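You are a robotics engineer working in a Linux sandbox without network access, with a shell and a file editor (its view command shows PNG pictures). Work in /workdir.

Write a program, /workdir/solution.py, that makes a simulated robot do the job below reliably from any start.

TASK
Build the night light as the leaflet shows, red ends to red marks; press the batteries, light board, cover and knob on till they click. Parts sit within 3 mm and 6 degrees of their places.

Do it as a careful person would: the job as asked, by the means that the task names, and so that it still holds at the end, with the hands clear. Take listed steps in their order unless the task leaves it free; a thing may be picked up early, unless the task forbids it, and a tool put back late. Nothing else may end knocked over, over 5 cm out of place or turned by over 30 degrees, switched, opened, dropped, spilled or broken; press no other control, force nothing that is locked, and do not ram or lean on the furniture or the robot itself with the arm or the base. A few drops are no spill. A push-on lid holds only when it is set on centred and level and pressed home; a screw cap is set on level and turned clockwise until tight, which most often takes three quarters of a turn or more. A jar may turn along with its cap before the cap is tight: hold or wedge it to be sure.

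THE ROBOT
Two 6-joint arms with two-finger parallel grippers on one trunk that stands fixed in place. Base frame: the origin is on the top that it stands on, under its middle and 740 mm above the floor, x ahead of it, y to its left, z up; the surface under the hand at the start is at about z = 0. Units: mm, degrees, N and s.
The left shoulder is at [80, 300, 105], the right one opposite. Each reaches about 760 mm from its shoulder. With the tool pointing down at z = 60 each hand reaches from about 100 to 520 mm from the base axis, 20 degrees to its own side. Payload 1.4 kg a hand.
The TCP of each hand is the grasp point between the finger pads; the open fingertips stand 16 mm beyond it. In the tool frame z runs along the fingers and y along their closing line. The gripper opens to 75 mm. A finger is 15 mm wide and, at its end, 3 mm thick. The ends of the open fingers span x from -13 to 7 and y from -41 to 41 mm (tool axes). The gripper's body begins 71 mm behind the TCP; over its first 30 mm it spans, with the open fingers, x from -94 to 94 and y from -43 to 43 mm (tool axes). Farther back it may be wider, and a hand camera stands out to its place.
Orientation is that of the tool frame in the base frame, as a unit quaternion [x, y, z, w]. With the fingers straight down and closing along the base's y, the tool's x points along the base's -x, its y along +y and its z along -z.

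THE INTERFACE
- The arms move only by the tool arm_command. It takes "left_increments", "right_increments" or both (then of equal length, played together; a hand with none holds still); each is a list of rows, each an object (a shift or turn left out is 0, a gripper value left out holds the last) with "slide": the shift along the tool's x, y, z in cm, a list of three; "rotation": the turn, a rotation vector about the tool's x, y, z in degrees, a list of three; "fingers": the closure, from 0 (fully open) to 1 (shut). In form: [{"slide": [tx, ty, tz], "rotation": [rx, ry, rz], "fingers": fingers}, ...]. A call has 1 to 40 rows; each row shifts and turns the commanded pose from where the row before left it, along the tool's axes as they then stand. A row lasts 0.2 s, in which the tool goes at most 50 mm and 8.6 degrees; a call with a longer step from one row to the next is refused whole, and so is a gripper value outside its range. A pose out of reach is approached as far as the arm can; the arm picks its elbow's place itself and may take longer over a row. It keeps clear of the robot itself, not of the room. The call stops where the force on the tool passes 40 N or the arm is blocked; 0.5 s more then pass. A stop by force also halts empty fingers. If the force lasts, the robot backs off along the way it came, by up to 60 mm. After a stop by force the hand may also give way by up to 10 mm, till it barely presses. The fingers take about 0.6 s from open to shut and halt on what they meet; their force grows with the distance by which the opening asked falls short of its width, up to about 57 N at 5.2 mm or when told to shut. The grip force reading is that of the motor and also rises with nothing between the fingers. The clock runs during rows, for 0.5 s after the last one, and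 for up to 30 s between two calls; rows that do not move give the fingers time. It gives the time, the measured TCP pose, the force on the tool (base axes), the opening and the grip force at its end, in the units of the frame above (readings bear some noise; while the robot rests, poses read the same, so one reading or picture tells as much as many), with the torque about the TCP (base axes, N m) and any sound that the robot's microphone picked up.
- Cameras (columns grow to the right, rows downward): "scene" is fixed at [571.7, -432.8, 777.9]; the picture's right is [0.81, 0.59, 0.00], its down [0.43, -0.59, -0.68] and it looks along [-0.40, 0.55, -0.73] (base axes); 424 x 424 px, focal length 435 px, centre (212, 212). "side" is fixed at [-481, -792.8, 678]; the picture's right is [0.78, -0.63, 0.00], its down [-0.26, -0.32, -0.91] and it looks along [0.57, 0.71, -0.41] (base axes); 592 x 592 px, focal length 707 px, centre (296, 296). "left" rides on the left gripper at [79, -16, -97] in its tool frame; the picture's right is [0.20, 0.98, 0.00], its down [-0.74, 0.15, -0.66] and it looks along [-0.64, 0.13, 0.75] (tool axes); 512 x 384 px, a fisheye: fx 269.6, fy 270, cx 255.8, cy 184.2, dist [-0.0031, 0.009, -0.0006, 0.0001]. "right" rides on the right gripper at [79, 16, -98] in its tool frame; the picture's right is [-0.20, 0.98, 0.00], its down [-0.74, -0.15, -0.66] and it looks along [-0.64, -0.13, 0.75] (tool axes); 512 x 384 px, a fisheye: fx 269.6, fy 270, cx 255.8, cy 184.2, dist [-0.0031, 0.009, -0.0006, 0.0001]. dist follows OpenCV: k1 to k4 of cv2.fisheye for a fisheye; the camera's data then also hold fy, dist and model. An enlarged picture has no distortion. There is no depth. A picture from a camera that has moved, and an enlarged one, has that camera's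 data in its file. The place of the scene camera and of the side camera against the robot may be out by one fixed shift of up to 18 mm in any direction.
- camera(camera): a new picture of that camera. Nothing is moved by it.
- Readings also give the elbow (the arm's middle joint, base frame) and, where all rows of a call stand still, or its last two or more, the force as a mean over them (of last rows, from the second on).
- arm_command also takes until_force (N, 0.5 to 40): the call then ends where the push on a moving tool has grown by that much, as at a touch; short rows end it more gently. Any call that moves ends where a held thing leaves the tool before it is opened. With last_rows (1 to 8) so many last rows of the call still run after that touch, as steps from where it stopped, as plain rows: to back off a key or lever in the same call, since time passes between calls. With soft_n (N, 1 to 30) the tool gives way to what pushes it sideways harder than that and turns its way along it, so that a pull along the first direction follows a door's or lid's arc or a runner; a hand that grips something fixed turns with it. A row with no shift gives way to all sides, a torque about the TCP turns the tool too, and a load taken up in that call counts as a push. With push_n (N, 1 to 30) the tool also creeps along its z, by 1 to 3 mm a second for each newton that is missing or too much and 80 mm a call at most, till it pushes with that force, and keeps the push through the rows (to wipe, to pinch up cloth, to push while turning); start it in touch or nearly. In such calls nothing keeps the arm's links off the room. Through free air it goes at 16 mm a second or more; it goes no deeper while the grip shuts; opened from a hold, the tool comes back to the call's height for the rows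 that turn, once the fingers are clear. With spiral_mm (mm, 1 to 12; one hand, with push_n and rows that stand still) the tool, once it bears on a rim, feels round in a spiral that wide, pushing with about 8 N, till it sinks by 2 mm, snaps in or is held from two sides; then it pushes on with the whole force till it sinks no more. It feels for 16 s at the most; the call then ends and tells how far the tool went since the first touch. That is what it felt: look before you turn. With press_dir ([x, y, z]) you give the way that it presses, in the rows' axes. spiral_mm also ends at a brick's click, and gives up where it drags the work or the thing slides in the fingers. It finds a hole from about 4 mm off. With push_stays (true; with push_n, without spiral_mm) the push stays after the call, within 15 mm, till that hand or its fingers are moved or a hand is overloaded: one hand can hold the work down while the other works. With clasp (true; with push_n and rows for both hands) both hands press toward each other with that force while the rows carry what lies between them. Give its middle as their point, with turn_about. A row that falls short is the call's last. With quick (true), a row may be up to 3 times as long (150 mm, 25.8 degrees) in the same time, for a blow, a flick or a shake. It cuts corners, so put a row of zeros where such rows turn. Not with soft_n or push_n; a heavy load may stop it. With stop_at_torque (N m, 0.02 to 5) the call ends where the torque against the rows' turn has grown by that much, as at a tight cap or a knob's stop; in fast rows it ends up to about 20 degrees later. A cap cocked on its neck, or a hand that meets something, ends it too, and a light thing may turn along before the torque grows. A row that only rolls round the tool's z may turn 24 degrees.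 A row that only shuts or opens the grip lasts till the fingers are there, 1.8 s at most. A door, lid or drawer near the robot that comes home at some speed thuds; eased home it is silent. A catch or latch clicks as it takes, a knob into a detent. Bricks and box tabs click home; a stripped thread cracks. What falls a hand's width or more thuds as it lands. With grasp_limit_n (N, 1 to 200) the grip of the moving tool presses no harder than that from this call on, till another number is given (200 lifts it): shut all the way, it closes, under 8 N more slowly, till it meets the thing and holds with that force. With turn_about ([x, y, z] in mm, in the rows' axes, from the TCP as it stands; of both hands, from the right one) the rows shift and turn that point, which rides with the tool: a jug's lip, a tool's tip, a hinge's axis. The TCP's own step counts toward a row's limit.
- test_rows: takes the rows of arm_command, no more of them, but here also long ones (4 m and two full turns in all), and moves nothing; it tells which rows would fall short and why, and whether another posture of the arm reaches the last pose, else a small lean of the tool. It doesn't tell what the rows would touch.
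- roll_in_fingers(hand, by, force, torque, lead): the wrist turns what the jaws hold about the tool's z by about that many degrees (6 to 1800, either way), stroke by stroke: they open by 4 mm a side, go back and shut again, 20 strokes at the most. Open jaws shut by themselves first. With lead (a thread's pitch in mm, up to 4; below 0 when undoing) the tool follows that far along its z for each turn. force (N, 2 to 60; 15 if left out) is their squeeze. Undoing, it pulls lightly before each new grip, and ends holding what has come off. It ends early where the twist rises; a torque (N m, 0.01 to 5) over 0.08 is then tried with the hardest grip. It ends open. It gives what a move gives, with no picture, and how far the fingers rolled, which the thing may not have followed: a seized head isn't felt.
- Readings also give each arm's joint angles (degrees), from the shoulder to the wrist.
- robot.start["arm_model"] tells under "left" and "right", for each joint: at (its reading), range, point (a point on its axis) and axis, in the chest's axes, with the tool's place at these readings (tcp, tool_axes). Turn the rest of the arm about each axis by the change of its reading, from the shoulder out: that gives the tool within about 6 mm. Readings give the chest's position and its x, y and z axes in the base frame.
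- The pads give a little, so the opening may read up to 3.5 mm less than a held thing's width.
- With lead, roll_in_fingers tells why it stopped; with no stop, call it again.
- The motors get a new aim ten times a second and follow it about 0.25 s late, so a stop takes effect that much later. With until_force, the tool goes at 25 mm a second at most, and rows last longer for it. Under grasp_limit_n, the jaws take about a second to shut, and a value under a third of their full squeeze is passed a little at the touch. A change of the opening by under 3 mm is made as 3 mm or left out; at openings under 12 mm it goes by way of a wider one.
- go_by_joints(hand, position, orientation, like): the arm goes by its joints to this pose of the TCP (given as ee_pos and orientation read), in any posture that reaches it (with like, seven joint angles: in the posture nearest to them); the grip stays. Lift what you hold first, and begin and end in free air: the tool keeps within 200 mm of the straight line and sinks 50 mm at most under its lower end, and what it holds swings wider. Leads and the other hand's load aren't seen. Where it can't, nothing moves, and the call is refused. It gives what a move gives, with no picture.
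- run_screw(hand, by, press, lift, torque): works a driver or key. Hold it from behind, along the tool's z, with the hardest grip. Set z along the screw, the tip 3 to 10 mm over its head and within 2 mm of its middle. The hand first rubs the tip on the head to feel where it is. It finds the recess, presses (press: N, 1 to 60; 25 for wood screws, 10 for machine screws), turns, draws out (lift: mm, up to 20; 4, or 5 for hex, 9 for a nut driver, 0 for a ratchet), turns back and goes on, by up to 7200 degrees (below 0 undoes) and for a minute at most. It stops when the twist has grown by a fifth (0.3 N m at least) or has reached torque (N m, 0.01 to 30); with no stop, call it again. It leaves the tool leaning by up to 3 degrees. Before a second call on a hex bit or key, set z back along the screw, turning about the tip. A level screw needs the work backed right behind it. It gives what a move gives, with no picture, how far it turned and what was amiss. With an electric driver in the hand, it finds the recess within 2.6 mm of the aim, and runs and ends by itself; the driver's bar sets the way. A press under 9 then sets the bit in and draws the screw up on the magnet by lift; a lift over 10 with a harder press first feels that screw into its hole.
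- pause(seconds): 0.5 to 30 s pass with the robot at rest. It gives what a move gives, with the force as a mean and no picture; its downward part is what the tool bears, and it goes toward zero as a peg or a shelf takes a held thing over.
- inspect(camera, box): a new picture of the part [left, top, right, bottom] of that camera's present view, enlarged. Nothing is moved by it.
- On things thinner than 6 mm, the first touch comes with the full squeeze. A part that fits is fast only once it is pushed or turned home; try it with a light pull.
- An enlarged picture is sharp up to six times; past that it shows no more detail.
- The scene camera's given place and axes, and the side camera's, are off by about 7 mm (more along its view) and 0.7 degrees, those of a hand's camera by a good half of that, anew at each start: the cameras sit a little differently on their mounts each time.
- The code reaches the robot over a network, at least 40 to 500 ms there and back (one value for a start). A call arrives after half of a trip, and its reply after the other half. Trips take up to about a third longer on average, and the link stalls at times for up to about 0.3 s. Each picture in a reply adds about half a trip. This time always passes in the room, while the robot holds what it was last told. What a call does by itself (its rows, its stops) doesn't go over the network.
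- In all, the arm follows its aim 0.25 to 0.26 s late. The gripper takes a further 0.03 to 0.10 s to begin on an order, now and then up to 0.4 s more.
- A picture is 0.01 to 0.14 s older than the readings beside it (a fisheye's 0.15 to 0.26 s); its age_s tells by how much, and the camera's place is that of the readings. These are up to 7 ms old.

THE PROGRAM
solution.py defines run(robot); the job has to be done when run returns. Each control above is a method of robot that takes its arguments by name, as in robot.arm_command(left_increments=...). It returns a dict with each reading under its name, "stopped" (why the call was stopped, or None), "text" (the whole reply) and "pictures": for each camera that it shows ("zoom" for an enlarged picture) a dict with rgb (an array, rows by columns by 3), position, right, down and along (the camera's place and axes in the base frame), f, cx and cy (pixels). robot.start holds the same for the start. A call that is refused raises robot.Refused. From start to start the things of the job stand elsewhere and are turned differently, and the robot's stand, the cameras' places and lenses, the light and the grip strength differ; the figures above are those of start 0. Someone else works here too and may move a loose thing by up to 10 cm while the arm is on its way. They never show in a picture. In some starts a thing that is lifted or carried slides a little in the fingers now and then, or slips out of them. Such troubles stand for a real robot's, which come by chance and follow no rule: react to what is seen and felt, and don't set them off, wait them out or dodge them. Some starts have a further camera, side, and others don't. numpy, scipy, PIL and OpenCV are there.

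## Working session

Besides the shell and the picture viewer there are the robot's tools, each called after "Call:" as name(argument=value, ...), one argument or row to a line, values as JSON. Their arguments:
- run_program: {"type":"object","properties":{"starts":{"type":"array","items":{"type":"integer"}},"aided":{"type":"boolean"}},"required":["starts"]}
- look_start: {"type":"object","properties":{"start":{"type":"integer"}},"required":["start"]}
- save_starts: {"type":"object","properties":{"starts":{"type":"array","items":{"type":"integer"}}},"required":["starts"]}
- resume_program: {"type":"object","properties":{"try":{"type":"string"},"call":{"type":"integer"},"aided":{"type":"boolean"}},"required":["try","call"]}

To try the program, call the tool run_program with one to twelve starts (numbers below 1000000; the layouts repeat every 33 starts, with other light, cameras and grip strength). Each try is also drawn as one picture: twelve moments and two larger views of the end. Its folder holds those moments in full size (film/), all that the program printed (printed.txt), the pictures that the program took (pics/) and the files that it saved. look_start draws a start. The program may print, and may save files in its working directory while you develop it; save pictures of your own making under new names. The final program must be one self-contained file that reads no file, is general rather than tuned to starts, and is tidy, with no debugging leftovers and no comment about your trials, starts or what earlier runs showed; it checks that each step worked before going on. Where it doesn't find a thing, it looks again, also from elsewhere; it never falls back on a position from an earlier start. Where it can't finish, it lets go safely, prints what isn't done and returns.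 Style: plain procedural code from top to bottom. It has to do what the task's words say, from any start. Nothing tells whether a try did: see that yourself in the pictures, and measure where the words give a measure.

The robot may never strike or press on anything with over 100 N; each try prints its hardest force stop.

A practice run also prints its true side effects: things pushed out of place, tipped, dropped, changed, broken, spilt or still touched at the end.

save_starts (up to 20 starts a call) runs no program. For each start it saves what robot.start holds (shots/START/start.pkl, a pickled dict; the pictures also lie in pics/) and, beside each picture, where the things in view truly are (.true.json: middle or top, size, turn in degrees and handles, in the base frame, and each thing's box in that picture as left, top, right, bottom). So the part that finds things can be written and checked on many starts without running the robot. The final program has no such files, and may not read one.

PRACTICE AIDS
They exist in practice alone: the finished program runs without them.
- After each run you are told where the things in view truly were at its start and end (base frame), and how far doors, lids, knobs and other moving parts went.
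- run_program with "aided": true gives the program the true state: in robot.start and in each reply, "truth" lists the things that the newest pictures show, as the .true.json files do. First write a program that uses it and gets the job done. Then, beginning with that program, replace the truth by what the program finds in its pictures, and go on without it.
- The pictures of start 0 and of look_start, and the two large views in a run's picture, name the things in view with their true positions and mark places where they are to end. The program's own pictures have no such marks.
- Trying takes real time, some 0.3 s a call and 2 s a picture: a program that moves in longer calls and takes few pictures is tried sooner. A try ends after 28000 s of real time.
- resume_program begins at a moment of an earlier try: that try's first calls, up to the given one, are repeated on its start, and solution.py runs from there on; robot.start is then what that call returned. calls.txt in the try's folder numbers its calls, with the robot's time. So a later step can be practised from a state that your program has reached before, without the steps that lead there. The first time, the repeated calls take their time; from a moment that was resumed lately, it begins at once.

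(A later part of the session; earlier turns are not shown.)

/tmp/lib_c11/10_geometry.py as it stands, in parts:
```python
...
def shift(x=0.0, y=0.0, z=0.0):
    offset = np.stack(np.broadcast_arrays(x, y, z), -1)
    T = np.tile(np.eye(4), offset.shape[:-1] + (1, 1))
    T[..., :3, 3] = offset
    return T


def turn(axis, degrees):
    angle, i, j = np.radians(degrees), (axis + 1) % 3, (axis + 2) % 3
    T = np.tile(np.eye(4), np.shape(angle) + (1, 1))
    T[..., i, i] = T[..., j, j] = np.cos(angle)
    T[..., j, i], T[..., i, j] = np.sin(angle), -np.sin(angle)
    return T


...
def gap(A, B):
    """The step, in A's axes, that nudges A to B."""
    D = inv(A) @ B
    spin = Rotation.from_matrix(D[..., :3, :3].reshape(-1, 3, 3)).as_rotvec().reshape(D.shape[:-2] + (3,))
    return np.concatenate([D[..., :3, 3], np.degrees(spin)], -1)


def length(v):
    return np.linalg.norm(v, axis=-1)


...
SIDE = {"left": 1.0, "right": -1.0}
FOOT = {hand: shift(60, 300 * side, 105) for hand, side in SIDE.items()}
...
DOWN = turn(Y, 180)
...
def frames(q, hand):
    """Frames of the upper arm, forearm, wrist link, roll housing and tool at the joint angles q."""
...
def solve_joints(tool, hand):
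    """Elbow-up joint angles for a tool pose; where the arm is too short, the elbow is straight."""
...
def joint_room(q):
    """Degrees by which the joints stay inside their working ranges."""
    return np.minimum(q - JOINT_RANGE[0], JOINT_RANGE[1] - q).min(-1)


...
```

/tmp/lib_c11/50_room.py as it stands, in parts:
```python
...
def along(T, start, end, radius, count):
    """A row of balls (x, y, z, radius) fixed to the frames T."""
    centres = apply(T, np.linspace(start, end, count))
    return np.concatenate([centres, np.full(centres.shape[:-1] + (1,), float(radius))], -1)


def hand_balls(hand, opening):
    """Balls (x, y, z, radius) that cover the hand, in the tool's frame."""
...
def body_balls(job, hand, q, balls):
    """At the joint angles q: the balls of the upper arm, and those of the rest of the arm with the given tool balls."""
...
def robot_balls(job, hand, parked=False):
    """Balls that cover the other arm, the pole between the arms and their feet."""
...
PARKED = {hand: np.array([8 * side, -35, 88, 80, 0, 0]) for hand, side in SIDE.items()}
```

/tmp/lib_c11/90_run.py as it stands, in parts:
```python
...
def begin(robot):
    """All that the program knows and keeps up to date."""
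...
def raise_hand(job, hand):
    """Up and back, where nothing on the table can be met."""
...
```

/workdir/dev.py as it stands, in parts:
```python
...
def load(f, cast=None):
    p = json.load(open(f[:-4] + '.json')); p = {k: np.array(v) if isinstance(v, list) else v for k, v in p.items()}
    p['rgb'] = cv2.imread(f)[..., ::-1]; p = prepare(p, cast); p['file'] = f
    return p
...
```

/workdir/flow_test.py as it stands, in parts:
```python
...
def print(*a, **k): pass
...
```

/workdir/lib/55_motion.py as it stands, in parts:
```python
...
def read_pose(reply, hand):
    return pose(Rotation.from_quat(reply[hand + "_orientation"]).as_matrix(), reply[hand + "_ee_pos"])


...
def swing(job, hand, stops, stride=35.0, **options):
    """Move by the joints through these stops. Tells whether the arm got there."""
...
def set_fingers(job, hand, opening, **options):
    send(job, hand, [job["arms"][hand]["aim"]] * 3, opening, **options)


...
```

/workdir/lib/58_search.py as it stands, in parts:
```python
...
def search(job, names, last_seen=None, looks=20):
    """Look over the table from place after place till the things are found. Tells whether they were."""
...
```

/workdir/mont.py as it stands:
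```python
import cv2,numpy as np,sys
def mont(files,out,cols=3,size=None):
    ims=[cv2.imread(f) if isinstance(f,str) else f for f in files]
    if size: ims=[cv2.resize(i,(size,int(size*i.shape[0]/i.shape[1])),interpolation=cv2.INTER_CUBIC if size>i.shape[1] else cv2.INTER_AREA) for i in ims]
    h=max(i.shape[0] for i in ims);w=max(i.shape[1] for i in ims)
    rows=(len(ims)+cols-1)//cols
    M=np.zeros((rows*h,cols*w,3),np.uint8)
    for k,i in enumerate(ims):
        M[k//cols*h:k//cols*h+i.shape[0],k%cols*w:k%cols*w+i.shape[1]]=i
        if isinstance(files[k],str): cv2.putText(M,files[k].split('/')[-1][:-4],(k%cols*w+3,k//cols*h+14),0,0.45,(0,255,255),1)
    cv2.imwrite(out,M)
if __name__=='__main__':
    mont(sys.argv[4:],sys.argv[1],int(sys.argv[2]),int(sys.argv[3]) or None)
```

```bash
cd /workdir && cat lib/70_handling.py
```

```text
# ---------------------------------------------------------------- handling the parts

# How far over its seat a part first meets what it goes onto, and how far over it it rests until it is pressed.
RIM = {**{name: 13 for name in BATTERIES}, "board": 4, "cover": 17, "knob": 12, **{name: 13.5 for name in PANELS}}
REST = {**{name: 5 for name in BATTERIES}, "board": 2, "cover": 1.5, "knob": 2, **{name: 0 for name in PANELS}}
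ASIDES = ((0, 0), (0, 0), (0, 1.3), (0, -1.3), (1.5, 0.7), (-1.5, -0.7))


def ways_in(name):
    """The ways by which a part can come down: poses against its place, and the force with which it bears at each.

    Of a panel's tab one corner goes in first and is drawn to the slot's end, so that the other cannot miss."""
    if name not in PANELS:
        return [(shift(z=(RIM[name] + 2.5, REST[name] - 3)), None)]
    x, z, tilt, sideways, down = np.array([(-6, 21, 6, 0, 0), (-6, 11.5, 6, 0, 0), (0.5, 11, 6, 0, 0.1), (0.5, 11, 6, 0.8, 0.3),
                                           (0.5, 6.5, 2, 0.8, 0.4), (0, -1, 0, 0, 1.5)]).T
    ways = [(shift(way * x, 0, z) @ turn(Y, way * tilt), np.c_[way * sideways, 0 * x, -down]) for way in (1, -1)]
    return ways + [(shift(z=(16.5, 6.5, -1)), np.outer((0, 0.4, 1.5), -UP))]


def joints_for(job, hand, tool):
    return true_joints(arm_errors(job, hand), tool, hand)


def go(job, hand, tool, opening=None):
    """Travel to a true pose of the tool."""
    q = joints_for(job, hand, tool)
    if joint_room(q) < 0 or not (park(job, OTHER[hand]) and travel(job, hand, q, opening)):
        raise Setback("the " + hand + " hand found no way")


def look_again(job, hand, name):
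    """Look for a thing from elsewhere. If it is not there, it counts as lost."""
    anchor = anchor_of(job, name)[0]
    if not look_at(job, hand, anchor):
        lose(job, anchor)
        raise Setback("the " + anchor + " is not where it was")


def approach(job, hand, name, hover, opening=None):
    """Bring the hand to the pose that hover() gives, and look at the thing from there."""
    go(job, hand, hover(), opening)
    if not observe(job, hand, name):
        look_again(job, hand, name)
        go(job, hand, hover(), opening)
    miss = gap(tool_pose(job, hand), hover())
    if length(miss[:3]) > 12 or length(miss[3:]) > 8:
        raise Setback("the " + name + " has moved")
    if length(miss[:3]) > 4:
        glide(job, hand, hover())
        observe(job, hand, name)


def make_sure(job, hand, name, tool):
    """Look at a thing from afar first, if its place against the hand is known too roughly to go near it."""
    _, slopes = predict(job, hand, name, job["state"], joints_for(job, hand, tool))
    if np.trace((slopes @ job["doubt"] @ slopes.T)[:3, :3]) > 6 ** 2:
        park(job, OTHER[hand])
        look_again(job, hand, name)


def grasp(job, name, pick):
    """Bring the fingers round a part and shut them on it."""
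    hand, grip, anchor = pick["hand"], pick["grip"], anchor_of(job, name)[0]
    arm, opening = job["arms"][hand], min(75, grip["width"] + PLAY["take"] + 2)

    def tool_at(out):
        return shift(*out * pick["out"] + pick["lift"] * UP) @ thing_pose(job, name) @ pick["turn"] @ grip["tool"]

    arm["tried"].append(tool_at(0))
    if name in PANELS and grip["width"] < 10:
        q, room = joints_for(job, hand, np.array([tool_at(0), tool_at(RISE[name])])), surroundings(job, hand, name, parked=True)
        opening += 12 * (clearance(job, hand, q, hand_balls(hand, opening + 18)[:48], room).min() > 0)
    make_sure(job, hand, anchor, tool_at(0))
    approach(job, hand, anchor, lambda: tool_at(RISE[name]), opening)
    if joint_room(joints_for(job, hand, tool_at(0))) < 0:
        raise Setback("the " + name + " is out of this hand's reach")
    glide(job, hand, tool_at(0), 6)
    settle(job, hand, tool_at(0), 1.2, tries=3)
    if length(gap(tool_pose(job, hand), tool_at(0))[:3]) < 4:
        set_fingers(job, hand, 0)
    SAY(job, 'closed', name, arm["opening"], gap(tool_pose(job, hand), tool_at(0)))
    if not max(grip["width"] - 4, 2) < arm["opening"] < grip["width"] + 5:
        set_fingers(job, hand, opening)
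        glide(job, hand, tool_at(RISE[name]), 6)
        lose(job, name)
        raise Setback("the fingers missed the " + name)
    arm.update(holds=name, width=grip["width"], meant=inv(grip["tool"]), fits=grip["fits"], attempts=3 * pick["direct"])
    arm["grip"] = between_pads(inv(tool_pose(job, hand)) @ thing_pose(job, name) @ pick["turn"], arm["meant"])


def touch(job, name, guide, spot):
    """Set the shut fingertips down on a part at the pose that spot() gives, steering by the thing guide. Gives the hand."""
    pick = best_pick(job, name, spot(), dict.fromkeys(SIDE, np.zeros(len(TOUCHES))), TOUCHES)
    hand = pick["hand"]
    SAY(job, '===== touch', name, hand, 'score %.0f' % pick["score"], gap(DOWN, pick["turn"] @ pick["grip"]["tool"])[3:])
    if pick["score"] < UNFIT / 2:
        lose(job, name)
        raise Setback("no hand can get at the " + name)

    def tool_at(height):
        return shift(z=height) @ spot() @ pick["turn"] @ pick["grip"]["tool"]

    job["arms"][hand]["tried"].append(tool_at(0))
    make_sure(job, hand, guide, tool_at(0))
    approach(job, hand, guide, lambda: tool_at(RISE[name]), 6)
    glide(job, hand, tool_at(10), 5)
    observe(job, hand, guide)
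    settle(job, hand, tool_at(10), 1.0, TIPS)
    glide(job, hand, tool_at(-1), 2, free=False)
    return hand


def draw_nearer(job, name):
    """Drag a part toward an arm with the fingertips on its top, by the way that is most open."""
    def corners():
        return apply(thing_pose(job, name), BULK[name]["points"])

    hand = touch(job, name, name, lambda: shift(*corners().mean(0)[:2], corners()[:, 2].max()))
    room, tool = surroundings(job, hand, name), tool_pose(job, hand)
    inward, asides = (FOOT[hand] - tool)[:3, 3] * (1, 1, 0), np.arange(-60, 61, 15)
    moves = shift(*apply(turn(Z, asides), [85 * inward / length(inward)])[:, 0].T)
    free = np.minimum(outside(room, apply(moves, corners())).min(1),
                      clearance(job, hand, joints_for(job, hand, moves @ tool), hand_balls(hand, 6), room))
    move = moves[np.argmax(np.minimum(free, 10) - 0.1 * np.abs(asides))]
    glide(job, hand, move @ tool, 4, free=False, bias=yielding(job, hand, -4 * UP, TIPS))
    glide(job, hand, shift(z=RISE[name]) @ tool_pose(job, hand), 5, free=False)
    expect(job, name, move @ thing_pose(job, name), lying_doubt(name, 15, 10))
    confirm(job, hand, name)


def take(job, name):
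    """Grasp a part where it lies and lift it. One that lies too far off for a good grip is first drawn nearer."""
    T = thing_pose(job, name)
    pick = best_pick(job, name, T, rate_place(job, name))
    SAY(job, '=====', name, pick["hand"], 'score %.0f' % pick["score"], pick["direct"], 'out', pick["grip"]["out"], 'pitch %.0f' % np.degrees(np.arccos(-pick["grip"]["tool"][:3, 2] @ pick["grip"]["out"])))
    KEEP(job, 'pick ' + name)
    job.update(pressed=False, clicked=False)
    lies_low = apply(T, BULK[name]["points"])[:, 2].max() < 48
    if lies_low and pick["score"] < REGRIP[name] - 30 and min(length((foot - T)[:2, 3]) for foot in FOOT.values()) > 440:
        draw_nearer(job, name)
    elif pick["score"] < UNFIT / 2:
        lose(job, name)
        raise Setback("no hand can take the " + name + " as it seems to lie")
    else:
        grasp(job, name, pick)
        forget(job, name)
        glide(job, pick["hand"], shift(z=RISE[name]) @ tool_pose(job, pick["hand"]), 6)
        observe_held(job, pick["hand"])


def release(job, hand, way=UP):
    """Take the load off the part, open the fingers and draw them away."""
    arm = job["arms"][hand]
    glide(job, hand, tool_pose(job, hand), 2, free=False)
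    away = shift(*np.outer(way, np.arange(0, RISE[arm["holds"]] + 11, 5.0))) @ tool_pose(job, hand)
    arm["holds"] = None
    set_fingers(job, hand, min(75, max(13, arm["width"] + 8)))
    glide(job, hand, away[max(np.flatnonzero(joint_room(joints_for(job, hand, away)) > 0), default=-3)], 8)


def lay_down(job, hand):
    """Lay the held part on the table, where it can be taken in a better way. It goes down by steps, to feel what may be there."""
    arm = job["arms"][hand]
    name, (T, like) = arm["holds"], choose_halt(job, hand)
    if T is None:
        raise Setback("there is no spot to lay down the " + name)
    SAY(job, 'halt', name, T[:3, 3])

    def tool_at(height):
        return shift(z=height) @ T @ like @ inv(arm["grip"])

    heights = np.arange(55, 0, -10)
    heights = heights[(heights < RISE[name]) | (joint_room(joints_for(job, hand, tool_at(heights))) > 1)]
    go(job, hand, tool_at(heights[0]))
    observe_held(job, hand)
    for height in heights:
        glide(job, hand, tool_at(height), 5, free=height == heights[0])
        if height_over(job, hand, T) > height + like[2, 3] + 5:
            glide(job, hand, tool_at(heights[0]), 5, free=False)
            for other in job["anchors"].keys() & MARKS.keys():
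                confirm(job, hand, other)
            raise Setback("something lies where the " + name + " was to go")
    glide(job, hand, tool_at(-3), 2, free=False)
    release(job, hand)
    expect(job, name, T, lying_doubt(name, 3, 4))
    observe(job, hand, name)


def hand_over(job, giver):
    """Pass the held panel to the other hand."""
    arm, taker = job["arms"][giver], OTHER[giver]
    name, (joints, pick) = arm["holds"], choose_meeting(job, giver)
    if joints is None or not (park(job, taker) and travel(job, giver, joints)):
        raise Setback("the hands found no place to meet")
    SAY(job, '===== handover', name, taker, 'score %.0f' % pick["score"], pick["direct"], 'out', pick["grip"]["out"])
    observe_held(job, giver)
    expect(job, name, held_pose(job, giver), spread(5, 2))
    try:
        grasp(job, name, pick)
        release(job, giver, -tool_pose(job, giver)[:3, 2])
    finally:
        keeper = giver if arm["holds"] else taker
        expect(job, name, held_pose(job, keeper), spread(5, 2))
        park(job, OTHER[keeper])
        forget(job, name)
    observe_held(job, taker)


def press(job, hand, point):
    """Press down with a point of the tool, harder and harder, till there is a click."""
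    arm, job["pressed"] = job["arms"][hand], True
    start = arm["aim"]
    for force in range(6, 42, 5):
        aim = start + yielding(job, hand, -force * UP, point)
        if not send(job, hand, np.vstack([np.linspace(arm["aim"], aim, 5)[1:]] + [aim] * 3)) or job["clicked"] or arm["force"][Z] > 30:
            break
    SAY(job, '  pressed', force, job["clicked"], arm["force"])
    send(job, hand, np.linspace(arm["aim"], start, 9)[1:])


def look_past_cover(job, hand, hover):
    """The cover hides the base below it, so look at the base from either side first."""
    room, balls = surroundings(job, hand, parked=True), arm_balls(job, hand)
    sides = joints_for(job, hand, shift(z=10) @ hover @ shift(y=(105, -105)))
    sides = sides[(joint_room(sides) > 2) & (clearance(job, hand, sides, balls, room) > 8)]
    park(job, OTHER[hand])
    if not any([travel(job, hand, q) and observe(job, hand, "base") for q in sides]):
        look_again(job, hand, "base")


def height_over(job, hand, seat):
    return (inv(seat) @ held_pose(job, hand))[2, 3]


def poke(job, name):
    """Push a battery that is wedged in its clips home with the fingertips; a grip on it might lift the base."""
    hand = touch(job, name, "base", lambda: place_of(job, name) @ shift(z=6.4))
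    press(job, hand, TIPS)
    glide(job, hand, shift(z=RISE[name]) @ tool_pose(job, hand), 5, free=False)
    confirm(job, hand, name)


def push_on(job, hand, seat, steps):
    """Lower the held part to its seat and press it home. Tells whether it clicked; if not, it is lifted off again."""
    arm = job["arms"][hand]
    name = arm["holds"]
    glide(job, hand, seat @ steps[-1] @ inv(arm["grip"]), 2, free=False)
    SAY(job, 'down', name, gap(seat, held_pose(job, hand)), arm["force"])
    if height_over(job, hand, seat) < REST[name] + 3 and not job["clicked"]:
        press(job, hand, arm["grip"][:3, 3])
        if name in BATTERIES and not job["clicked"]:
            release(job, hand)
            expect(job, name, shift(z=2) @ seat, lying_doubt(name, 4, 3, True))
            loosen(job, "base", 4, 3)
            confirm(job, hand, name)
            confirm(job, hand, "base")
            raise Setback("the " + name + " has not clicked")
    if not job["clicked"]:
        low = tool_pose(job, hand)
        glide(job, hand, shift(z=max(RIM[name] + 4 - height_over(job, hand, seat), 4)) @ low, 3, free=False)
        if job["clicked"]:
            glide(job, hand, low, 2, free=False)
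    return job["clicked"]


def slot_in(job, hand, seat, steps, forces):
    """Lower the held panel into its slot, rocking it where it catches. Tells whether it is in; if not, it is lifted off again."""
    arm = job["arms"][hand]
    name, tab = arm["holds"], arm["grip"][:3, 3]
    rocking = [yielding(job, hand, seat[:3, :3] @ (0, across, -1.2), tab) for across in np.repeat((0, 0.5, -0.5, 1, -1, 0), 2)]
    for step, force in zip(steps[1:], forces[1:]):
        goal = shift(z=min(height_over(job, hand, seat) - step[2, 3], 0)) @ seat @ step @ inv(arm["grip"])
        glide(job, hand, goal, 2, free=False, bias=yielding(job, hand, seat[:3, :3] @ force, tab))
        SAY(job, 'down', name, gap(seat, held_pose(job, hand))[:3], arm["force"])
        if height_over(job, hand, seat) > step[2, 3] + 2.8:
            send(job, hand, arm["aim"] + rocking)
            SAY(job, ' rocked', name, gap(seat, held_pose(job, hand))[:3], arm["force"])
        if height_over(job, hand, seat) > step[2, 3] + 3.5:
            break
    if height_over(job, hand, seat) < 7:
        return True
    glide(job, hand, shift(z=max(RIM[name] + 6 - height_over(job, hand, seat), 5)) @ tool_pose(job, hand), 3, free=False)
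    return False


def insert(job, hand, holder, place):
    """Bring the held part to a place on the holder. Tells whether it sits there; then the hand has let go of it.

    A panel may lean on its way in, but it is left upright."""
    arm = job["arms"][hand]
    name, (score, like) = arm["holds"], rate_held(job, hand, thing_pose(job, holder) @ place, "fit")
    if score < UNFIT / 2:
        return False

    def tool_at(offset):
        return thing_pose(job, holder) @ place @ offset @ like @ inv(arm["grip"])

    def merit(steps):
        q = joints_for(job, hand, tool_at(steps))
        free = clearance(job, hand, q, hand_balls(hand, arm["opening"])[30:], surroundings(job, hand))
        return min(joint_room(q).min(), free.min(), 8) + 2 * (len(steps) > 3) * (joint_room(q).min() > 0)

    hover = shift(z=RISE[name])
    arm["tried"].append(tool_at(np.eye(4)))
    make_sure(job, hand, holder, tool_at(hover))
    if name == "cover":
        look_past_cover(job, hand, tool_at(hover))
        go(job, hand, tool_at(hover))
    else:
        approach(job, hand, holder, lambda: tool_at(hover))
    ways, tried = ways_in(name), np.zeros(3)
    at_end = turn(Z, 180 * (like[X, X] < 0)) if name in PANELS else like
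    for aside in ASIDES:
        observe_held(job, hand)
        k = np.argmax([merit(steps) - 1.5 * count for (steps, _), count in zip(ways, tried)])
        steps, forces = shift(*aside) @ ways[k][0], ways[k][1]
        tried[k] += 1
        if joint_room(joints_for(job, hand, tool_at(steps))).min() < -1:
            break
        glide(job, hand, tool_at(steps[0]), 5)
        if name != "cover":
            observe(job, hand, holder)
        settle(job, hand, tool_at(steps[0]), 0.6, arm["grip"][:3, 3])
        SAY(job, 'try', name, holder, aside, k)
        seat, steps = thing_pose(job, holder) @ place, steps @ ([like] * (len(steps) - 1) + [at_end])
        if slot_in(job, hand, seat, steps, forces) if name in PANELS else push_on(job, hand, seat, steps):
            release(job, hand)
            mark_fitted(job, name, holder, place)
            return True
        loosen(job, holder, 0.7, 0.5)
    glide(job, hand, shift(z=RISE[name] - RIM[name]) @ tool_pose(job, hand), 5)
    return False


def regrip(job, hand):
    """Get out of a grip that does not serve: by way of the table, the rack or the other hand."""
    arm = job["arms"][hand]
    name, arm["attempts"] = arm["holds"], 0
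    if name not in PANELS:
        lay_down(job, hand)
        return
    if arm["fits"] and "rack" in job["anchors"]:
        pick = best_pick(job, name, thing_pose(job, "rack") @ RACKED[name][1], rate_place(job, name))
        if pick["direct"] and insert(job, hand, *RACKED[name]):
            return
    hand_over(job, hand)


def let_go(job, hand):
    """Put down what the hand holds: on a free spot or in the rack, else gently on whatever is right below."""
    arm = job["arms"][hand]
    name = arm["holds"]
    try:
        if name not in PANELS and PLACES[name][0] in thing_poses(job):
            lay_down(job, hand)
        elif name in PANELS and arm["fits"] and "rack" in job["anchors"]:
            insert(job, hand, *RACKED[name])
    except Setback as setback:
        print("While putting down:", setback)
    if arm["holds"]:
        lowest = apply(held_pose(job, hand), MODELS[name]["points"])[:, 2].min()
        glide(job, hand, shift(z=-lowest) @ tool_pose(job, hand), 4, free=False, until_force=8)
        release(job, hand)


def find_lost(job):
    """Search again for whatever has gone missing and is still needed."""
    held = [arm["holds"] for arm in job["arms"].values()]
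    holders = [holder for holder, _ in (*job["fitted"].values(), *job["goals"].values())]
    needless = ["rest"] if "rack" in holders else ["rest", "rack"]
    for name in MODELS:
        if name not in (*job["anchors"], *job["fitted"], *held, *needless) and not search(job, [name], job["last seen"].get(name)):
            raise Trouble("the " + name + " was not found")


def confirm(job, hand, name):
    """See that a part is where it is taken to be, if need be from elsewhere. Gives the step from there to where it is seen."""
    fit = observe(job, hand, name)
    for _ in range(3):
        fit = fit or look_at(job, hand, name)
    if not fit:
        lose(job, name)
        raise Setback("the " + name + " is not seen where it was left")
    return fit["miss"]


def carry_on(job, hand):
    """Fit the part that the hand holds, or, where this grip does not serve for that, change it."""
    arm = job["arms"][hand]
    name, arm["attempts"] = arm["holds"], arm["attempts"] - 1
    if arm["attempts"] >= 0 and insert(job, hand, *job["goals"][name]):
        confirm(job, hand, name)
    else:
        regrip(job, hand)


def fit_part(job, name):
    """Bring a part to its place. After a setback the next step follows from how things then stand."""
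    for arm in job["arms"].values():
        arm["tried"] = []
    for _ in range(24):
        try:
            find_lost(job)
            hand = next((hand for hand, arm in job["arms"].items() if arm["holds"]), None)
            if at_place(job, name):
                return
            if hand:
                carry_on(job, hand)
            elif job["clicked"] and lies_at_place(job, name):
                mark_fitted(job, name, *job["goals"][name])
            elif job["pressed"] and name in BATTERIES and lies_at_place(job, name):
                poke(job, name)
            else:
                take(job, name)
        except (Setback, job["robot"].Refused) as setback:
            print("Trying again:", setback)
            SAY(job, 'SETBACK', setback)
    raise Trouble("the " + name + " could not be fitted")


def panel_amiss(job):
    """Look over the finished lamp. Gives a panel that no longer sits right, or None. One that stays hidden is passed over."""
    hand = nearer_hand(thing_pose(job, "cover"))

    def shows(name):
        return unhidden(job, name, camera_pose(job, hand)[None, :3, 3]) > 0.6

    park(job, OTHER[hand])
    look_at(job, hand, "wave", 260)
    observe(job, hand, "cover")
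    for name in PANELS:
        if not shows(name):
            look_at(job, hand, name)
        try:
            lean = confirm(job, hand, name)[3] if shows(name) else 0
            if abs(np.radians(lean)) * panel_top(name, 0) / 2 > 2.6:
                expect(job, name, thing_pose(job, name) @ turn(X, lean), spread(1, 1))
                raise Setback("the " + name + " leans")
        except Setback as setback:
            print("Trying again:", setback)
            return name
    return None


def make_room(job, name):
    """Put the panels behind this one back into the rack, so that the fingers can get at it."""
    for other in list(PANELS)[:list(PANELS).index(name):-1]:
        job["goals"][other] = RACKED[other]
        fit_part(job, other)
        job["goals"][other] = PLACES[other]
```

```bash
cd /workdir && cat lib/90_run.py; cat lib/10_geometry.py
```

```text
# ---------------------------------------------------------------- the job

def begin(robot):
    """All that the program knows and keeps up to date."""
    job = {"robot": robot, "random": np.random.default_rng(0), "pressed": False, "clicked": False, "last seen": {}, "anchors": {},
           "fitted": dict(RACKED), "goals": dict(PLACES),
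           "state": np.zeros(44 + 6 * len(MODELS)), "doubt": np.diag(np.r_[ARM_SPREAD, ARM_SPREAD, np.zeros(6 * len(MODELS))] ** 2),
           "arms": {hand: {"holds": None, "tried": [], "looked from": np.zeros(6)} for hand in SIDE}}
    take_readings(job, robot.start)
    for hand, arm in job["arms"].items():
        lens = prepare(robot.start["pictures"].get(hand) or robot.camera(camera=hand)["pictures"][hand])
        arm.update(aim=arm["q"], droop=np.zeros(6), lens=lens, tone=lens["tone"], mount=inv(arm["read"]) @ lens["camera"])
    job["known ground"] = np.array([T[:2, 3] for hand, arm in job["arms"].items()
                                    for T in (FOOT[hand], FOOT[hand] @ shift(-70, -30 * SIDE[hand]), arm["read"])])
    return job


def raise_hand(job, hand):
    """Up and back, where nothing on the table can be met."""
    arm = job["arms"][hand]
    q = arm["q"]
    outward = turn(Z, q[0]) @ turn(Y, -15) @ turn(Z, -q[0])
    lifted = shift(z=70) @ pose(outward[:3, :3] @ arm["read"][:3, :3], arm["read"][:3, 3])
    if not (glide(job, hand, lifted, 20.0) and swing(job, hand, [np.r_[q[0], PARKED[hand][1:5], q[5]]])):
        raise Trouble("the " + hand + " arm is blocked")


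def run(robot):
    job = begin(robot)
    try:
        for hand in SIDE:
            raise_hand(job, hand)
            if not find_mount(job, hand) and park(job, hand):
                find_mount(job, hand)
        survey(job)
        KEEP(job, 'surveyed')
        for name in PLACES:
            fit_part(job, name)
        for _ in range(2):
            amiss = panel_amiss(job)
            if amiss is None:
                break
            make_room(job, amiss)
            for name in PANELS:
                fit_part(job, name)
    except (Trouble, robot.Refused) as trouble:
        print("Stopped:", trouble)
    for hand, arm in job["arms"].items():
        try:
            if arm["holds"]:
                let_go(job, hand)
            park(job, hand)
        except (Setback, robot.Refused) as setback:
            print("While clearing up:", setback)
    left = [name for name in PLACES if anchor_of(job, name)[0] != anchor_of(job, "base")[0]]
    print("Not fitted: " + ", ".join(left) if left else "The night light is built.")
"""Builds the night light: two batteries, light board, cover, knob and four panels go onto the lamp base.

All lengths are in mm. A pose is a 4 x 4 matrix; most functions also take stacks of poses.
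"""
import re

import cv2
import numpy as np
from scipy.spatial import ConvexHull
from scipy.spatial.transform import Rotation

X, Y, Z = range(3)
UP = np.array([0.0, 0.0, 1.0])


# ---------------------------------------------------------------- poses

def shift(x=0.0, y=0.0, z=0.0):
    offset = np.stack(np.broadcast_arrays(x, y, z), -1)
    T = np.tile(np.eye(4), offset.shape[:-1] + (1, 1))
    T[..., :3, 3] = offset
    return T


def turn(axis, degrees):
    angle, i, j = np.radians(degrees), (axis + 1) % 3, (axis + 2) % 3
    T = np.tile(np.eye(4), np.shape(angle) + (1, 1))
    T[..., i, i] = T[..., j, j] = np.cos(angle)
    T[..., j, i], T[..., i, j] = np.sin(angle), -np.sin(angle)
    return T


def pose(axes, position):
    T = shift(*position)
    T[:3, :3] = axes
    return T


def inv(T):
    return np.linalg.inv(T)


def apply(T, points):
    return np.asarray(points, float) @ np.swapaxes(T[..., :3, :3], -1, -2) + (T[..., None, :3, 3] if T.ndim > 2 else T[:3, 3])


def nudge(step):
    """The pose that shifts by step[:3] and turns by the rotation vector step[3:] (degrees)."""
    step = np.asarray(step, float)
    T = shift(step[..., 0], step[..., 1], step[..., 2])
    T[..., :3, :3] = Rotation.from_rotvec(np.radians(step[..., 3:].reshape(-1, 3))).as_matrix().reshape(T.shape[:-2] + (3, 3))
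    return T


def gap(A, B):
    """The step, in A's axes, that nudges A to B."""
    D = inv(A) @ B
    spin = Rotation.from_matrix(D[..., :3, :3].reshape(-1, 3, 3)).as_rotvec().reshape(D.shape[:-2] + (3,))
    return np.concatenate([D[..., :3, 3], np.degrees(spin)], -1)


def length(v):
    return np.linalg.norm(v, axis=-1)


def spread(mm, degrees):
    """Covariance of a pose."""
    return np.diag(np.r_[np.broadcast_to(mm, 3), np.broadcast_to(degrees, 3)] ** 2.0)


def ramp(x, low, high):
    return np.clip((x - low) / (high - low), 0.0, 1.0)


# ---------------------------------------------------------------- the arms

SIDE = {"left": 1.0, "right": -1.0}
FOOT = {hand: shift(60, 300 * side, 105) for hand, side in SIDE.items()}
SHOULDER, UPPER, FORE, BEND, WRIST = 20.0, 264.0, 252.25, 13.75, 74.0
WRIST_TO_TCP = shift(44.0, 0, 166.3)
JOINT_RANGE = np.array([(-148, 148), (-88, 118), (24, 175), (-88, 88), (-80, 80), (-118, 118)]).T
DOWN = turn(Y, 180)
PAD = shift(z=10)


def frames(q, hand):
    """Frames of the upper arm, forearm, wrist link, roll housing and tool at the joint angles q."""
    q = np.moveaxis(np.asarray(q, float), -1, 0)
    upper = FOOT[hand] @ turn(Z, q[0]) @ shift(SHOULDER) @ turn(Y, q[1])
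    fore = upper @ shift(z=UPPER) @ turn(Y, q[2] - BEND)
    wrist = fore @ shift(z=FORE) @ turn(Y, q[3] + BEND)
    housing = wrist @ shift(z=WRIST) @ turn(X, q[4])
    return upper, fore, wrist, housing, housing @ turn(Z, q[5]) @ WRIST_TO_TCP


def solve_joints(tool, hand):
    """Elbow-up joint angles for a tool pose; where the arm is too short, the elbow is straight."""
    W = inv(FOOT[hand]) @ tool @ inv(WRIST_TO_TCP)
    swing = np.degrees(np.arctan2(W[..., 1, 3], W[..., 0, 3]))
    M = turn(Z, -swing) @ W
    pitch = np.arctan2(-M[..., 0, 2], -M[..., 2, 2]) + np.pi
    r, z = M[..., 0, 3] - SHOULDER - WRIST * np.sin(pitch), M[..., 2, 3] - WRIST * np.cos(pitch)
    fold = np.arccos(np.clip((r * r + z * z - UPPER ** 2 - FORE ** 2) / (2 * UPPER * FORE), -1, 1))
    lift = np.arctan2(r, z) - np.arctan2(FORE * np.sin(fold), UPPER + FORE * np.cos(fold))
    tilt, roll = -np.arcsin(np.clip(M[..., 1, 2], -1, 1)), np.arctan2(M[..., 1, 0], M[..., 1, 1])
    lift, fold, pitch, tilt, roll = np.degrees([lift, fold, pitch, tilt, roll])
    return np.stack([swing, lift, fold + BEND, pitch - lift - fold - BEND, tilt, roll], -1)


def joint_room(q):
    """Degrees by which the joints stay inside their working ranges."""
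    return np.minimum(q - JOINT_RANGE[0], JOINT_RANGE[1] - q).min(-1)


# An arm's errors: joint offsets, the pose of its foot, the sag of four joints, and what is left over at the tool.
ARM_SPREAD = np.r_[2, 2, 2, 3.5, 3, 3, 12, 8, 8, 1, 1.5, 0.3, 0.4, 0.4, 1.5, 1.5, 0.7, 0.7, 0.7, 0.22, 0.22, 0.22]
OFFSETS, STAND, SAG, LEFT_OVER = slice(0, 6), slice(6, 12), slice(12, 16), slice(16, 22)


def joint_errors(errors, q, hand):
    *links, tool = frames(q, hand)
    weight = tool[..., :3, :] @ [-35, 0, -90, 1]
    levers = [np.cross(link[..., :3, axis], weight - link[..., :3, 3])[..., 2] for link, axis in zip(links, (Y, Y, Y, X))]
    sag = -errors[..., SAG] * np.stack(levers, -1) / 300
    return errors[..., OFFSETS] + np.concatenate([0 * sag[..., :1], sag, 0 * sag[..., :1]], -1)


def true_frames(errors, q, hand):
    """Where the links and the tool truly are when the joints read q."""
    stand = FOOT[hand] @ nudge(errors[..., STAND]) @ inv(FOOT[hand])
    *links, tool = (stand @ link for link in frames(q + joint_errors(errors, q, hand), hand))
    return links + [tool @ nudge(errors[..., LEFT_OVER])]


def true_joints(errors, tool, hand):
    """What the joints must read for the tool to be truly at this pose."""
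    stand = FOOT[hand] @ nudge(errors[STAND]) @ inv(FOOT[hand])
    q = solve_joints(inv(stand) @ tool @ inv(nudge(errors[LEFT_OVER])), hand)
    return q - joint_errors(errors, q - errors[OFFSETS], hand)
```

```bash
cd /workdir && cat > t.py <<'E'
from lib import *
import glob, re, collections
np.set_printoptions(precision=1, suppress=True, linewidth=200)
job = {'state': np.zeros(200)}
feet = np.vstack([along(FOOT[h], (0, 0, -75), (0, 0, 0), 58, 3) for h in SIDE] + [along(FOOT[h], (3, -82, -69), (3, 82, -69), 38, 6) for h in SIDE])
pole = np.vstack([along(np.eye(4), (0, 0, 20), (0, 0, 60), 58, 2), along(np.eye(4), (-15, 0, 80), (-165, 0, 600), 36, 14)])
why = collections.Counter()
for f in sorted(glob.glob('runs/0[2-4]*_start*/log.pkl')):
    try: d = pickle.load(open(f,'rb'))
    except Exception: continue
    if not isinstance(d, dict) or 'log' not in d: continue
    k = 0
    for i,(n,kw,r,t) in enumerate(d['log']):
        if n != 'arm_command' or not isinstance(r, dict): continue
        m = re.search(r'(left|right) hand out of reach[^(]*\(row \d+: ([^;]*);', r.get('text',''))
        if not m: continue
        why[m[2]] += 1
        if 'body' not in m[2]: continue
        k += 1
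        if k > 5: continue
        hand = m[1]; T = read_pose(r, hand); op = r[hand+'_opening']
        up, o = body_balls(job, hand, solve_joints(T, hand), hand_balls(hand, op))
        out = []
        for nm,b in (('feet',feet),('pole',pole),('upper',up)):
            oo = o[:59] if nm=='upper' else o
            D = length(oo[:, None, :3] - b[:, :3]) - oo[:, 3:] - b[:, 3]
            a, c = np.unravel_index(D.argmin(), D.shape)
            out.append('%s %.0f ball %d vs %d' % (nm, D.min(), a, c))
        print(f[5:-8], i, hand, T[:3,3], solve_joints(T,hand), out)
print(why)
E
python3 t.py 2>&1 | tail -40
```

```text
023_start0 100 left [101.   39.1  36.4] [-65.7 -19.2 147.9  22.9  10.7 -64.9] ['feet 76 ball 53 vs 6', 'pole 27 ball 56 vs 1', 'upper 110 ball 55 vs 0']
023_start0 101 left [101.   39.1  36.4] [-65.7 -19.2 147.9  22.9  10.7 -64.9] ['feet 76 ball 53 vs 6', 'pole 27 ball 56 vs 1', 'upper 110 ball 55 vs 0']
023_start0 119 left [104.3  34.   36. ] [-65.3 -17.8 147.4  21.4  11.3 -63. ] ['feet 81 ball 53 vs 6', 'pole 25 ball 56 vs 1', 'upper 115 ball 55 vs 0']
023_start27 100 right [131.7 181.8  67.2] [79.9 28.4 85.7 33.2 -7.3 -8.9] ['feet 23 ball 1 vs 6', 'pole 57 ball 56 vs 1', 'upper 222 ball 56 vs 3']
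032_start66 81 left [103.1  37.2  37.2] [-71.3 -20.6 147.3  31.8  28.5 112.2] ['feet 64 ball 48 vs 6', 'pole 17 ball 43 vs 1', 'upper 95 ball 48 vs 0']
032_start66 82 left [103.1  37.2  37.2] [-71.3 -20.6 147.3  31.8  28.5 112.2] ['feet 64 ball 48 vs 6', 'pole 17 ball 43 vs 1', 'upper 95 ball 48 vs 0']
032_start66 208 right [ 228.7 -322.9  148.2] [ -5.9 -57.7 137.9  53.9   2.3   1.6] ['feet -14 ball 56 vs 5', 'pole 200 ball 62 vs 8', 'upper -12 ball 56 vs 0']
032_start70 157 right [ 218.8 -319.9  151.9] [ -7.3 -58.1 136.1  57.5  -0.    0.6] ['feet -12 ball 56 vs 5', 'pole 196 ball 62 vs 8', 'upper -8 ball 56 vs 1']
038_start75 227 left [ 208.8 -188.4   68.2] [-83.   49.5  51.7  73.3 -16.5 101.9] ['feet 25 ball 43 vs 17', 'pole 88 ball 62 vs 7', 'upper 188 ball 55 vs 5']
038_start75 239 left [ 209.  -189.    68.9] [-83.4  49.   53.   72.1 -18.  101.9] ['feet 23 ball 43 vs 17', 'pole 86 ball 62 vs 7', 'upper 190 ball 55 vs 5']
038_start75 256 left [ 208.  -189.1   68.7] [-83.1  48.5  53.6  71.7 -16.5 102.5] ['feet 25 ball 43 vs 17', 'pole 88 ball 62 vs 7', 'upper 190 ball 55 vs 5']
038_start75 277 left [ 208.3 -188.7   69.8] [-84.4  47.1  57.6  68.2 -21.1 101.6] ['feet 19 ball 43 vs 17', 'pole 82 ball 62 vs 7', 'upper 195 ball 55 vs 5']
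041_start86 44 right [120.3 170.4  69.7] [75.2 50.4 46.4 77.3 -9.8 51.1] ['feet 21 ball 5 vs 6', 'pole 103 ball 56 vs 4', 'upper 172 ball 56 vs 5']
041_start93 118 right [132.3 181.1  67.2] [79.2 26.2 90.  28.5 -9.  -9.8] ['feet 24 ball 1 vs 6', 'pole 57 ball 56 vs 1', 'upper 229 ball 56 vs 3']
043_start107 84 left [125.6 236.   64. ] [-34.    0.5 130.8  81.2  16.3  46.2] ['feet 11 ball 0 vs 6', 'pole 140 ball 42 vs 1', 'upper 13 ball 56 vs 1']
043_start107 85 left [126.8 231.   64. ] [-35.3  -0.3 130.5  80.4  16.5  44.6] ['feet 11 ball 0 vs 6', 'pole 137 ball 42 vs 1', 'upper 11 ball 56 vs 1']
043_start107 87 left [126.1 216.9  62. ] [-42.1   7.1 126.7  81.2  15.5  39.9] ['feet 8 ball 2 vs 6', 'pole 119 ball 42 vs 1', 'upper 13 ball 56 vs 2']
043_start107 89 left [126.  216.8  62.1] [-42.1   7.1 126.7  81.2  15.5  39.8] ['feet 8 ball 2 vs 6', 'pole 119 ball 42 vs 1', 'upper 13 ball 56 vs 2']
043_start107 91 left [126.  216.8  62.1] [-42.1   7.1 126.7  81.2  15.5  39.8] ['feet 8 ball 2 vs 6', 'pole 119 ball 42 vs 1', 'upper 13 ball 56 vs 2']
Counter({"the arm would meet the robot's body": 143, 'joint 4 at its end (1 is at the shoulder)': 5, 'joint 6 at its end (1 is at the shoulder)': 1})
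```

```bash
cd /workdir && sed -n 1,80p runs/022_start0/solution.py | head -5; tail -60 runs/022_start0/solution.py; python3 body_fit.py 2>&1 | tail -40
```

```text
"""Builds the night light: two batteries, light board, cover, knob and four panels go onto the lamp base.

All lengths are in mm. A pose is a 4 x 4 matrix; most functions also take stacks of poses.
"""
import cv2
# ---------------------------------------------------------------- development wrapper
import pickle, time, traceback, sys
np.set_printoptions(precision=1, suppress=True, linewidth=200)
TRUE = {'lamp base': 'base', 'slotted cover': 'cover', 'panel rack': 'rack', 'light board': 'board', 'battery': 'first battery', 'dimmer knob': 'knob', 'battery rest': 'rest', 'leaflet': 'leaflet', **{p + ' panel': p for p in PANELS}}
SAID = open('said.txt', 'w')
DEV = {'n': 0, 'traces': []}
def true_pose(t):
    return shift(*t['centre'][:2], t['foot_top_z'][0] + (7.1 if t['name'] == 'battery' else 0)) @ turn(Z, t['yaw'])
class Logged:
    def __init__(self, robot):
        self.r = robot; self.log = []; self.start = robot.start; self.Refused = robot.Refused; self.calls = 0; self.last = robot.start
        self.log.append(('start', {}, self.strip(robot.start), 0))
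    def strip(self, r):
        d = {k: v for k, v in r.items() if k != 'pictures'}
        d['pictures'] = {k: {a: b for a, b in p.items() if a != 'rgb'} for k, p in r.get('pictures', {}).items()}
        return d
    def __getattr__(self, name):
        f = getattr(self.r, name)
        def call(**kw):
            t = time.time()
            r = f(**kw)
            self.calls += 1; self.last = r
            self.log.append((name, kw, self.strip(r), time.time() - t))
            return r
        return call
def SAY(job, *a, only=True):
    if not only: return
    r = job['robot']
    t = [e[2]['time_s'] for e in r.log[-8:] if 'time_s' in e[2]]
    print('[%d %.0fs]' % (r.calls, t[-1] if t else -1), *a, file=SAID, flush=True)
def overlay(pic, model, poses, others):
    im = cv2.cvtColor(np.ascontiguousarray(pic['rgb']), cv2.COLOR_RGB2BGR)
    for T, c in poses:
        try:
            s = outline_samples(pic, model, T, others, 6.0)
            for u, v in project(pic, apply(T, s['P'])): cv2.circle(im, (int(round(u * 8)), int(round(v * 8))), 6, c, -1, cv2.LINE_AA, 3)
        except Exception: pass
    return im
def TRACE(job, tag, model, pic, T, fit, others, label):
    DEV['n'] += 1
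    SAY(job, '  #%d %s %s share %.2f n %d odd %.0f moved' % (DEV['n'], tag, label, fit['share'], fit['count'], fit.get('oddness', -1)), gap(T, fit['pose']))
    im = overlay(pic, model, [(T, (255, 0, 255)), (fit['pose'], (0, 255, 0))], others)
    cv2.putText(im, '%d %s %s %.2f' % (DEV['n'], tag, label, fit['share']), (4, 16), 0, 0.55, (0, 255, 255), 2)
    cv2.imwrite('t%03d.jpg' % DEV['n'], im, [cv2.IMWRITE_JPEG_QUALITY, 80])
    DEV['traces'].append({'n': DEV['n'], 'call': job['robot'].calls, 'tag': tag, 'name': label, 'T': T, 'fit': fit, 'q': {h: a['q'] for h, a in job['arms'].items()},
                          'mount': {h: a['mount'] for h, a in job['arms'].items()}, 'tone': pic['tone'],
                          'others': [(next((k for k, m in MODELS.items() if m is o), 'hand'), P) for o, P in others],
                          'opening': {h: a['opening'] for h, a in job['arms'].items()}})
def KEEP(job, tag):
    DEV.setdefault('jobs', {})[(job['robot'].calls, tag)] = pickle.dumps({k: ({h: {a: ({x: y for x, y in b.items() if isinstance(x, str) and x not in ('rgb', 'feature', 'balanced')} if a == 'lens' else b) for a, b in arm.items()} for h, arm in v.items()} if k == 'arms' else v) for k, v in job.items() if k not in ('robot', 'fixed')})
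real_run = run
def run(robot):
    r = Logged(robot); t = time.process_time()
    try:
        real_run(r)
    except Exception:
        traceback.print_exc(file=sys.stdout)
    finally:
        print('calls', r.calls, 'cpu %.0f' % (time.process_time() - t))
        pickle.dump({'log': r.log, **DEV}, open('log.pkl', 'wb'))
Counter({"the arm would meet the robot's body": 722, 'every row is in reach': 237, 'the arm would meet the other arm': 41}) 958
('feet', 'body', np.True_, 0, True) 38 [ 0.  7. 12. 21. 31.]
('feet', 'cam', np.False_, 0, True) 1 [-1. -1. -1. -1. -1.]
('feet', 'cam', np.True_, 0, False) 4 [-1.  0.  4.  4.  4.]
('feet', 'cam', np.True_, 0, True) 235 [-12.   4.  15.  31.  44.]
('feet', 'finger', np.False_, 20, True) 2 [28. 29. 34. 38. 39.]
('feet', 'finger', np.False_, 75, True) 6 [11. 11. 29. 35. 39.]
('feet', 'finger', np.True_, 20, True) 42 [ 3. 12. 20. 29. 45.]
('feet', 'finger', np.True_, 75, True) 80 [-12.  12.  18.  26.  51.]
('low', 'arm', '', 0, False) 1 [3. 3. 3. 3. 3.]
('low', 'body', '', 0, False) 18 [-27. -18.  -4.   2.   4.]
('low', 'body', '', 0, True) 11 [-28. -26. -19. -14. -10.]
('low', 'cam', '', 0, False) 67 [-36. -22.  -7.   1.   5.]
('low', 'cam', '', 0, True) 46 [-32. -25. -18.  -5.  26.]
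('low', 'finger', '', 20, False) 40 [-21. -16.  -7.   2.   4.]
('low', 'finger', '', 20, True) 61 [-22. -20. -14.  -5.  34.]
('low', 'finger', '', 75, False) 62 [-22. -13.  -3.   3.   5.]
('low', 'finger', '', 75, True) 66 [-25. -19. -12.  -5.  21.]
('plate', 'body', np.False_, 0, True) 1 [7. 7. 7. 7. 7.]
('plate', 'cam', np.False_, 0, True) 3 [-2.  3. 23. 25. 26.]
('plate', 'cam', np.True_, 0, False) 2 [-27. -26. -22. -18. -17.]
('plate', 'cam', np.True_, 0, True) 10 [-4. -4. 12. 34. 36.]
('plate', 'finger', np.False_, 20, True) 4 [10. 10. 15. 26. 29.]
('plate', 'finger', np.False_, 75, True) 9 [ 2.  3. 14. 29. 48.]
('plate', 'finger', np.True_, 20, True) 20 [-1.  9. 20. 28. 43.]
('plate', 'finger', np.True_, 75, False) 1 [-6. -6. -6. -6. -6.]
('plate', 'finger', np.True_, 75, True) 25 [-7.  3. 15. 33. 40.]
('pole', 'arm', '', 0, False) 12 [-17. -14.  -3.   2.   3.]
('pole', 'arm', '', 0, True) 18 [-26. -18.  -4.  14.  27.]
('pole', 'body', '', 0, False) 4 [-23. -20.  -7.   1.   3.]
('pole', 'body', '', 0, True) 11 [-20. -15.  -8.  -6.   1.]
('pole', 'cam', '', 0, False) 16 [-21. -18.  -6.   2.   4.]
('pole', 'cam', '', 0, True) 9 [-18. -15. -10.  -8.  -6.]
('pole', 'finger', '', 20, False) 5 [-8. -8. -1.  1.  2.]
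('pole', 'finger', '', 20, True) 7 [-13. -10.  -6.  -5.  -5.]
('pole', 'finger', '', 75, False) 5 [-6. -3.  4.  4.  5.]
('pole', 'finger', '', 75, True) 16 [-23. -18.  -4.   3.   9.]
```

```bash
cd /workdir && ls devlib; grep -l body.pkl devlib/* | xargs cat; cat build.sh
```

```text
common.py
exp1.py
exp10.py
exp11.py
exp12.py
exp2.py
exp3.py
exp4.py
exp5.py
exp7.py
exp8.py
exp9.py
wrap.py


def run(robot):
    job = begin(robot)
    for hand in SIDE:
        raise_hand(job, hand)
        swing(job, hand, [PARKED[hand]])
    random, out = np.random.default_rng(1), []
    body = np.vstack([along(np.eye(4), (0, 0, 20), (0, 0, 60), 58, 2), along(np.eye(4), (-15, 0, 80), (-165, 0, 600), 36, 14)] + [along(FOOT[h], (0, 0, -80), (0, 0, -20), 50, 3) for h in SIDE]
                     + [along(FOOT[h], (0, -80, -110), (0, 80, -110), 30, 5) for h in SIDE])
    t0 = time.time()
    for hand in SIDE:
        for opening in (75, 20):
            set_fingers(job, hand, opening)
            arm, n = job["arms"][hand], 0
            while n < COUNT:
                T = shift(random.uniform(-60, 220), random.uniform(-470, 470), random.uniform(0, 110)) @ turn(Z, random.uniform(-180, 180)) @ DOWN @ turn(Y, random.uniform(-60, 35)) @ turn(X, random.normal(0, 6))
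                way = np.array([random.normal(0.6, 0.5), random.normal(0, 0.5), random.uniform(0, 1.5)]); way /= length(way)
                poses = shift(*np.outer(way, np.arange(120, -1, -6.0))) @ T
                q = solve_joints(poses, hand)
                if joint_room(q).min() < 3:
                    continue
                _, o = body_balls(job, hand, q[[0, -1]], hand_balls(hand, opening))
                free = (length(o[:, :, None, :3] - body[:, :3]) - o[:, :, None, 3] - body[:, 3]).min((1, 2))
                if free[0] < 45 or free[1] > 5:
                    continue
                first = frames(np.linspace(arm["aim"], q[0], 12), hand)[-1]
                allp = np.concatenate([first, poses[1:]])
                rows = [{"slide": (s[:3] / 10).tolist(), "rotation": s[3:].tolist()} for s in gap(allp[:-1], allp[1:]).round(6)]
                try:
                    r = robot.test_rows(**{hand + "_increments": rows})
                except robot.Refused as e:
                    print('refused', e); continue
                out.append((hand, opening, allp[1:], r["text"])); n += 1
                if n < 0: print(hand, {k: v for k, v in r.items() if k != 'pictures'})
    print(time.time() - t0)
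    pickle.dump(out, open('body.pkl', 'wb'))
COUNT = 250
#!/bin/bash
# build.sh dev [extra.py]  |  build.sh final
cd /workdir
if [ "$1" = final ]; then cat lib/*.py | grep -v -E '^\s*(TRACE|SAY|KEEP)\(' | cat -s > /tmp/s.py; python3 - <<'PY'
import re
s=''.join(open(f).read() for f in sorted(__import__('glob').glob('/workdir/lib/*.py')))
s=re.sub(r'^[ ]*(TRACE|SAY|KEEP)\(.*\n','',s,flags=re.M)
open('/workdir/solution.py','w').write(s.rstrip()+'\n')
PY
else cat lib/*.py $2 devlib/wrap.py > solution.py; fi
python3 -m py_compile solution.py && wc -l solution.py
```

```bash
cd /workdir && cat > devlib/exp13.py <<'E'


def run(robot):
    job = begin(robot)
    for hand in SIDE:
        raise_hand(job, hand)
        swing(job, hand, [PARKED[hand]])
    random, out = np.random.default_rng(2), []
    t0 = time.time()
    for hand, opening, count in (("right", 6, 300), ("left", 6, 350), ("left", 40, 150), ("right", 40, 100)):
        set_fingers(job, hand, opening)
        arm, n = job["arms"][hand], 0
        while n < count:
            tip = np.array([random.uniform(70, 110), random.uniform(190, 410), random.choice([random.uniform(-15, 30), random.uniform(-15, 130)])])
            if random.uniform() < 0.35:
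                tip[:2] = random.uniform(20, 110), random.uniform(190, 215)
            R = turn(Z, random.uniform(-180, 180)) @ DOWN @ turn(Y, random.uniform(-75, 40)) @ turn(X, random.normal(0, 8))
            T = shift(*tip) @ R @ shift(z=-16)
            way = np.array([random.normal(0.8, 0.4), random.normal(-0.3, 0.5), random.uniform(-0.1, 0.5)]); way /= length(way)
            poses = shift(*np.outer(way, np.linspace(81, 0, 28))) @ T
            q = solve_joints(poses, hand)
            if joint_room(q).min() < 3:
                continue
            up, o = body_balls(job, hand, q[[0, 14]], hand_balls(hand, opening))
            body = robot_balls(job, hand)
            D = (length(o[:, :, None, :3] - body[:, :3]) - o[:, :, None, 3] - body[:, 3]).min(2)
            own = (length(o[:, :59, None, :3] - up[:, None, :, :3]) - o[:, :59, None, 3] - up[:, None, :, 3]).min((1, 2))
            if D[0].min() < 28 or D[1, 24:].min() < D[1, :24].min() + 5 or own.min() < 20:
                continue
            first = frames(np.linspace(arm["aim"], q[0], 12), hand)[-1]
            allp = np.concatenate([first, poses[1:]])
            rows = [{"slide": (s[:3] / 10).tolist(), "rotation": s[3:].tolist()} for s in gap(allp[:-1], allp[1:]).round(6)]
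            try:
                r = robot.test_rows(**{hand + "_increments": rows})
            except robot.Refused as e:
                print('refused', e); continue
            out.append((hand, opening, allp[1:], r["text"])); n += 1
    print(time.time() - t0)
    pickle.dump(out, open('body.pkl', 'wb'))
E
./build.sh dev devlib/exp13.py
```

```text
2364 solution.py
```

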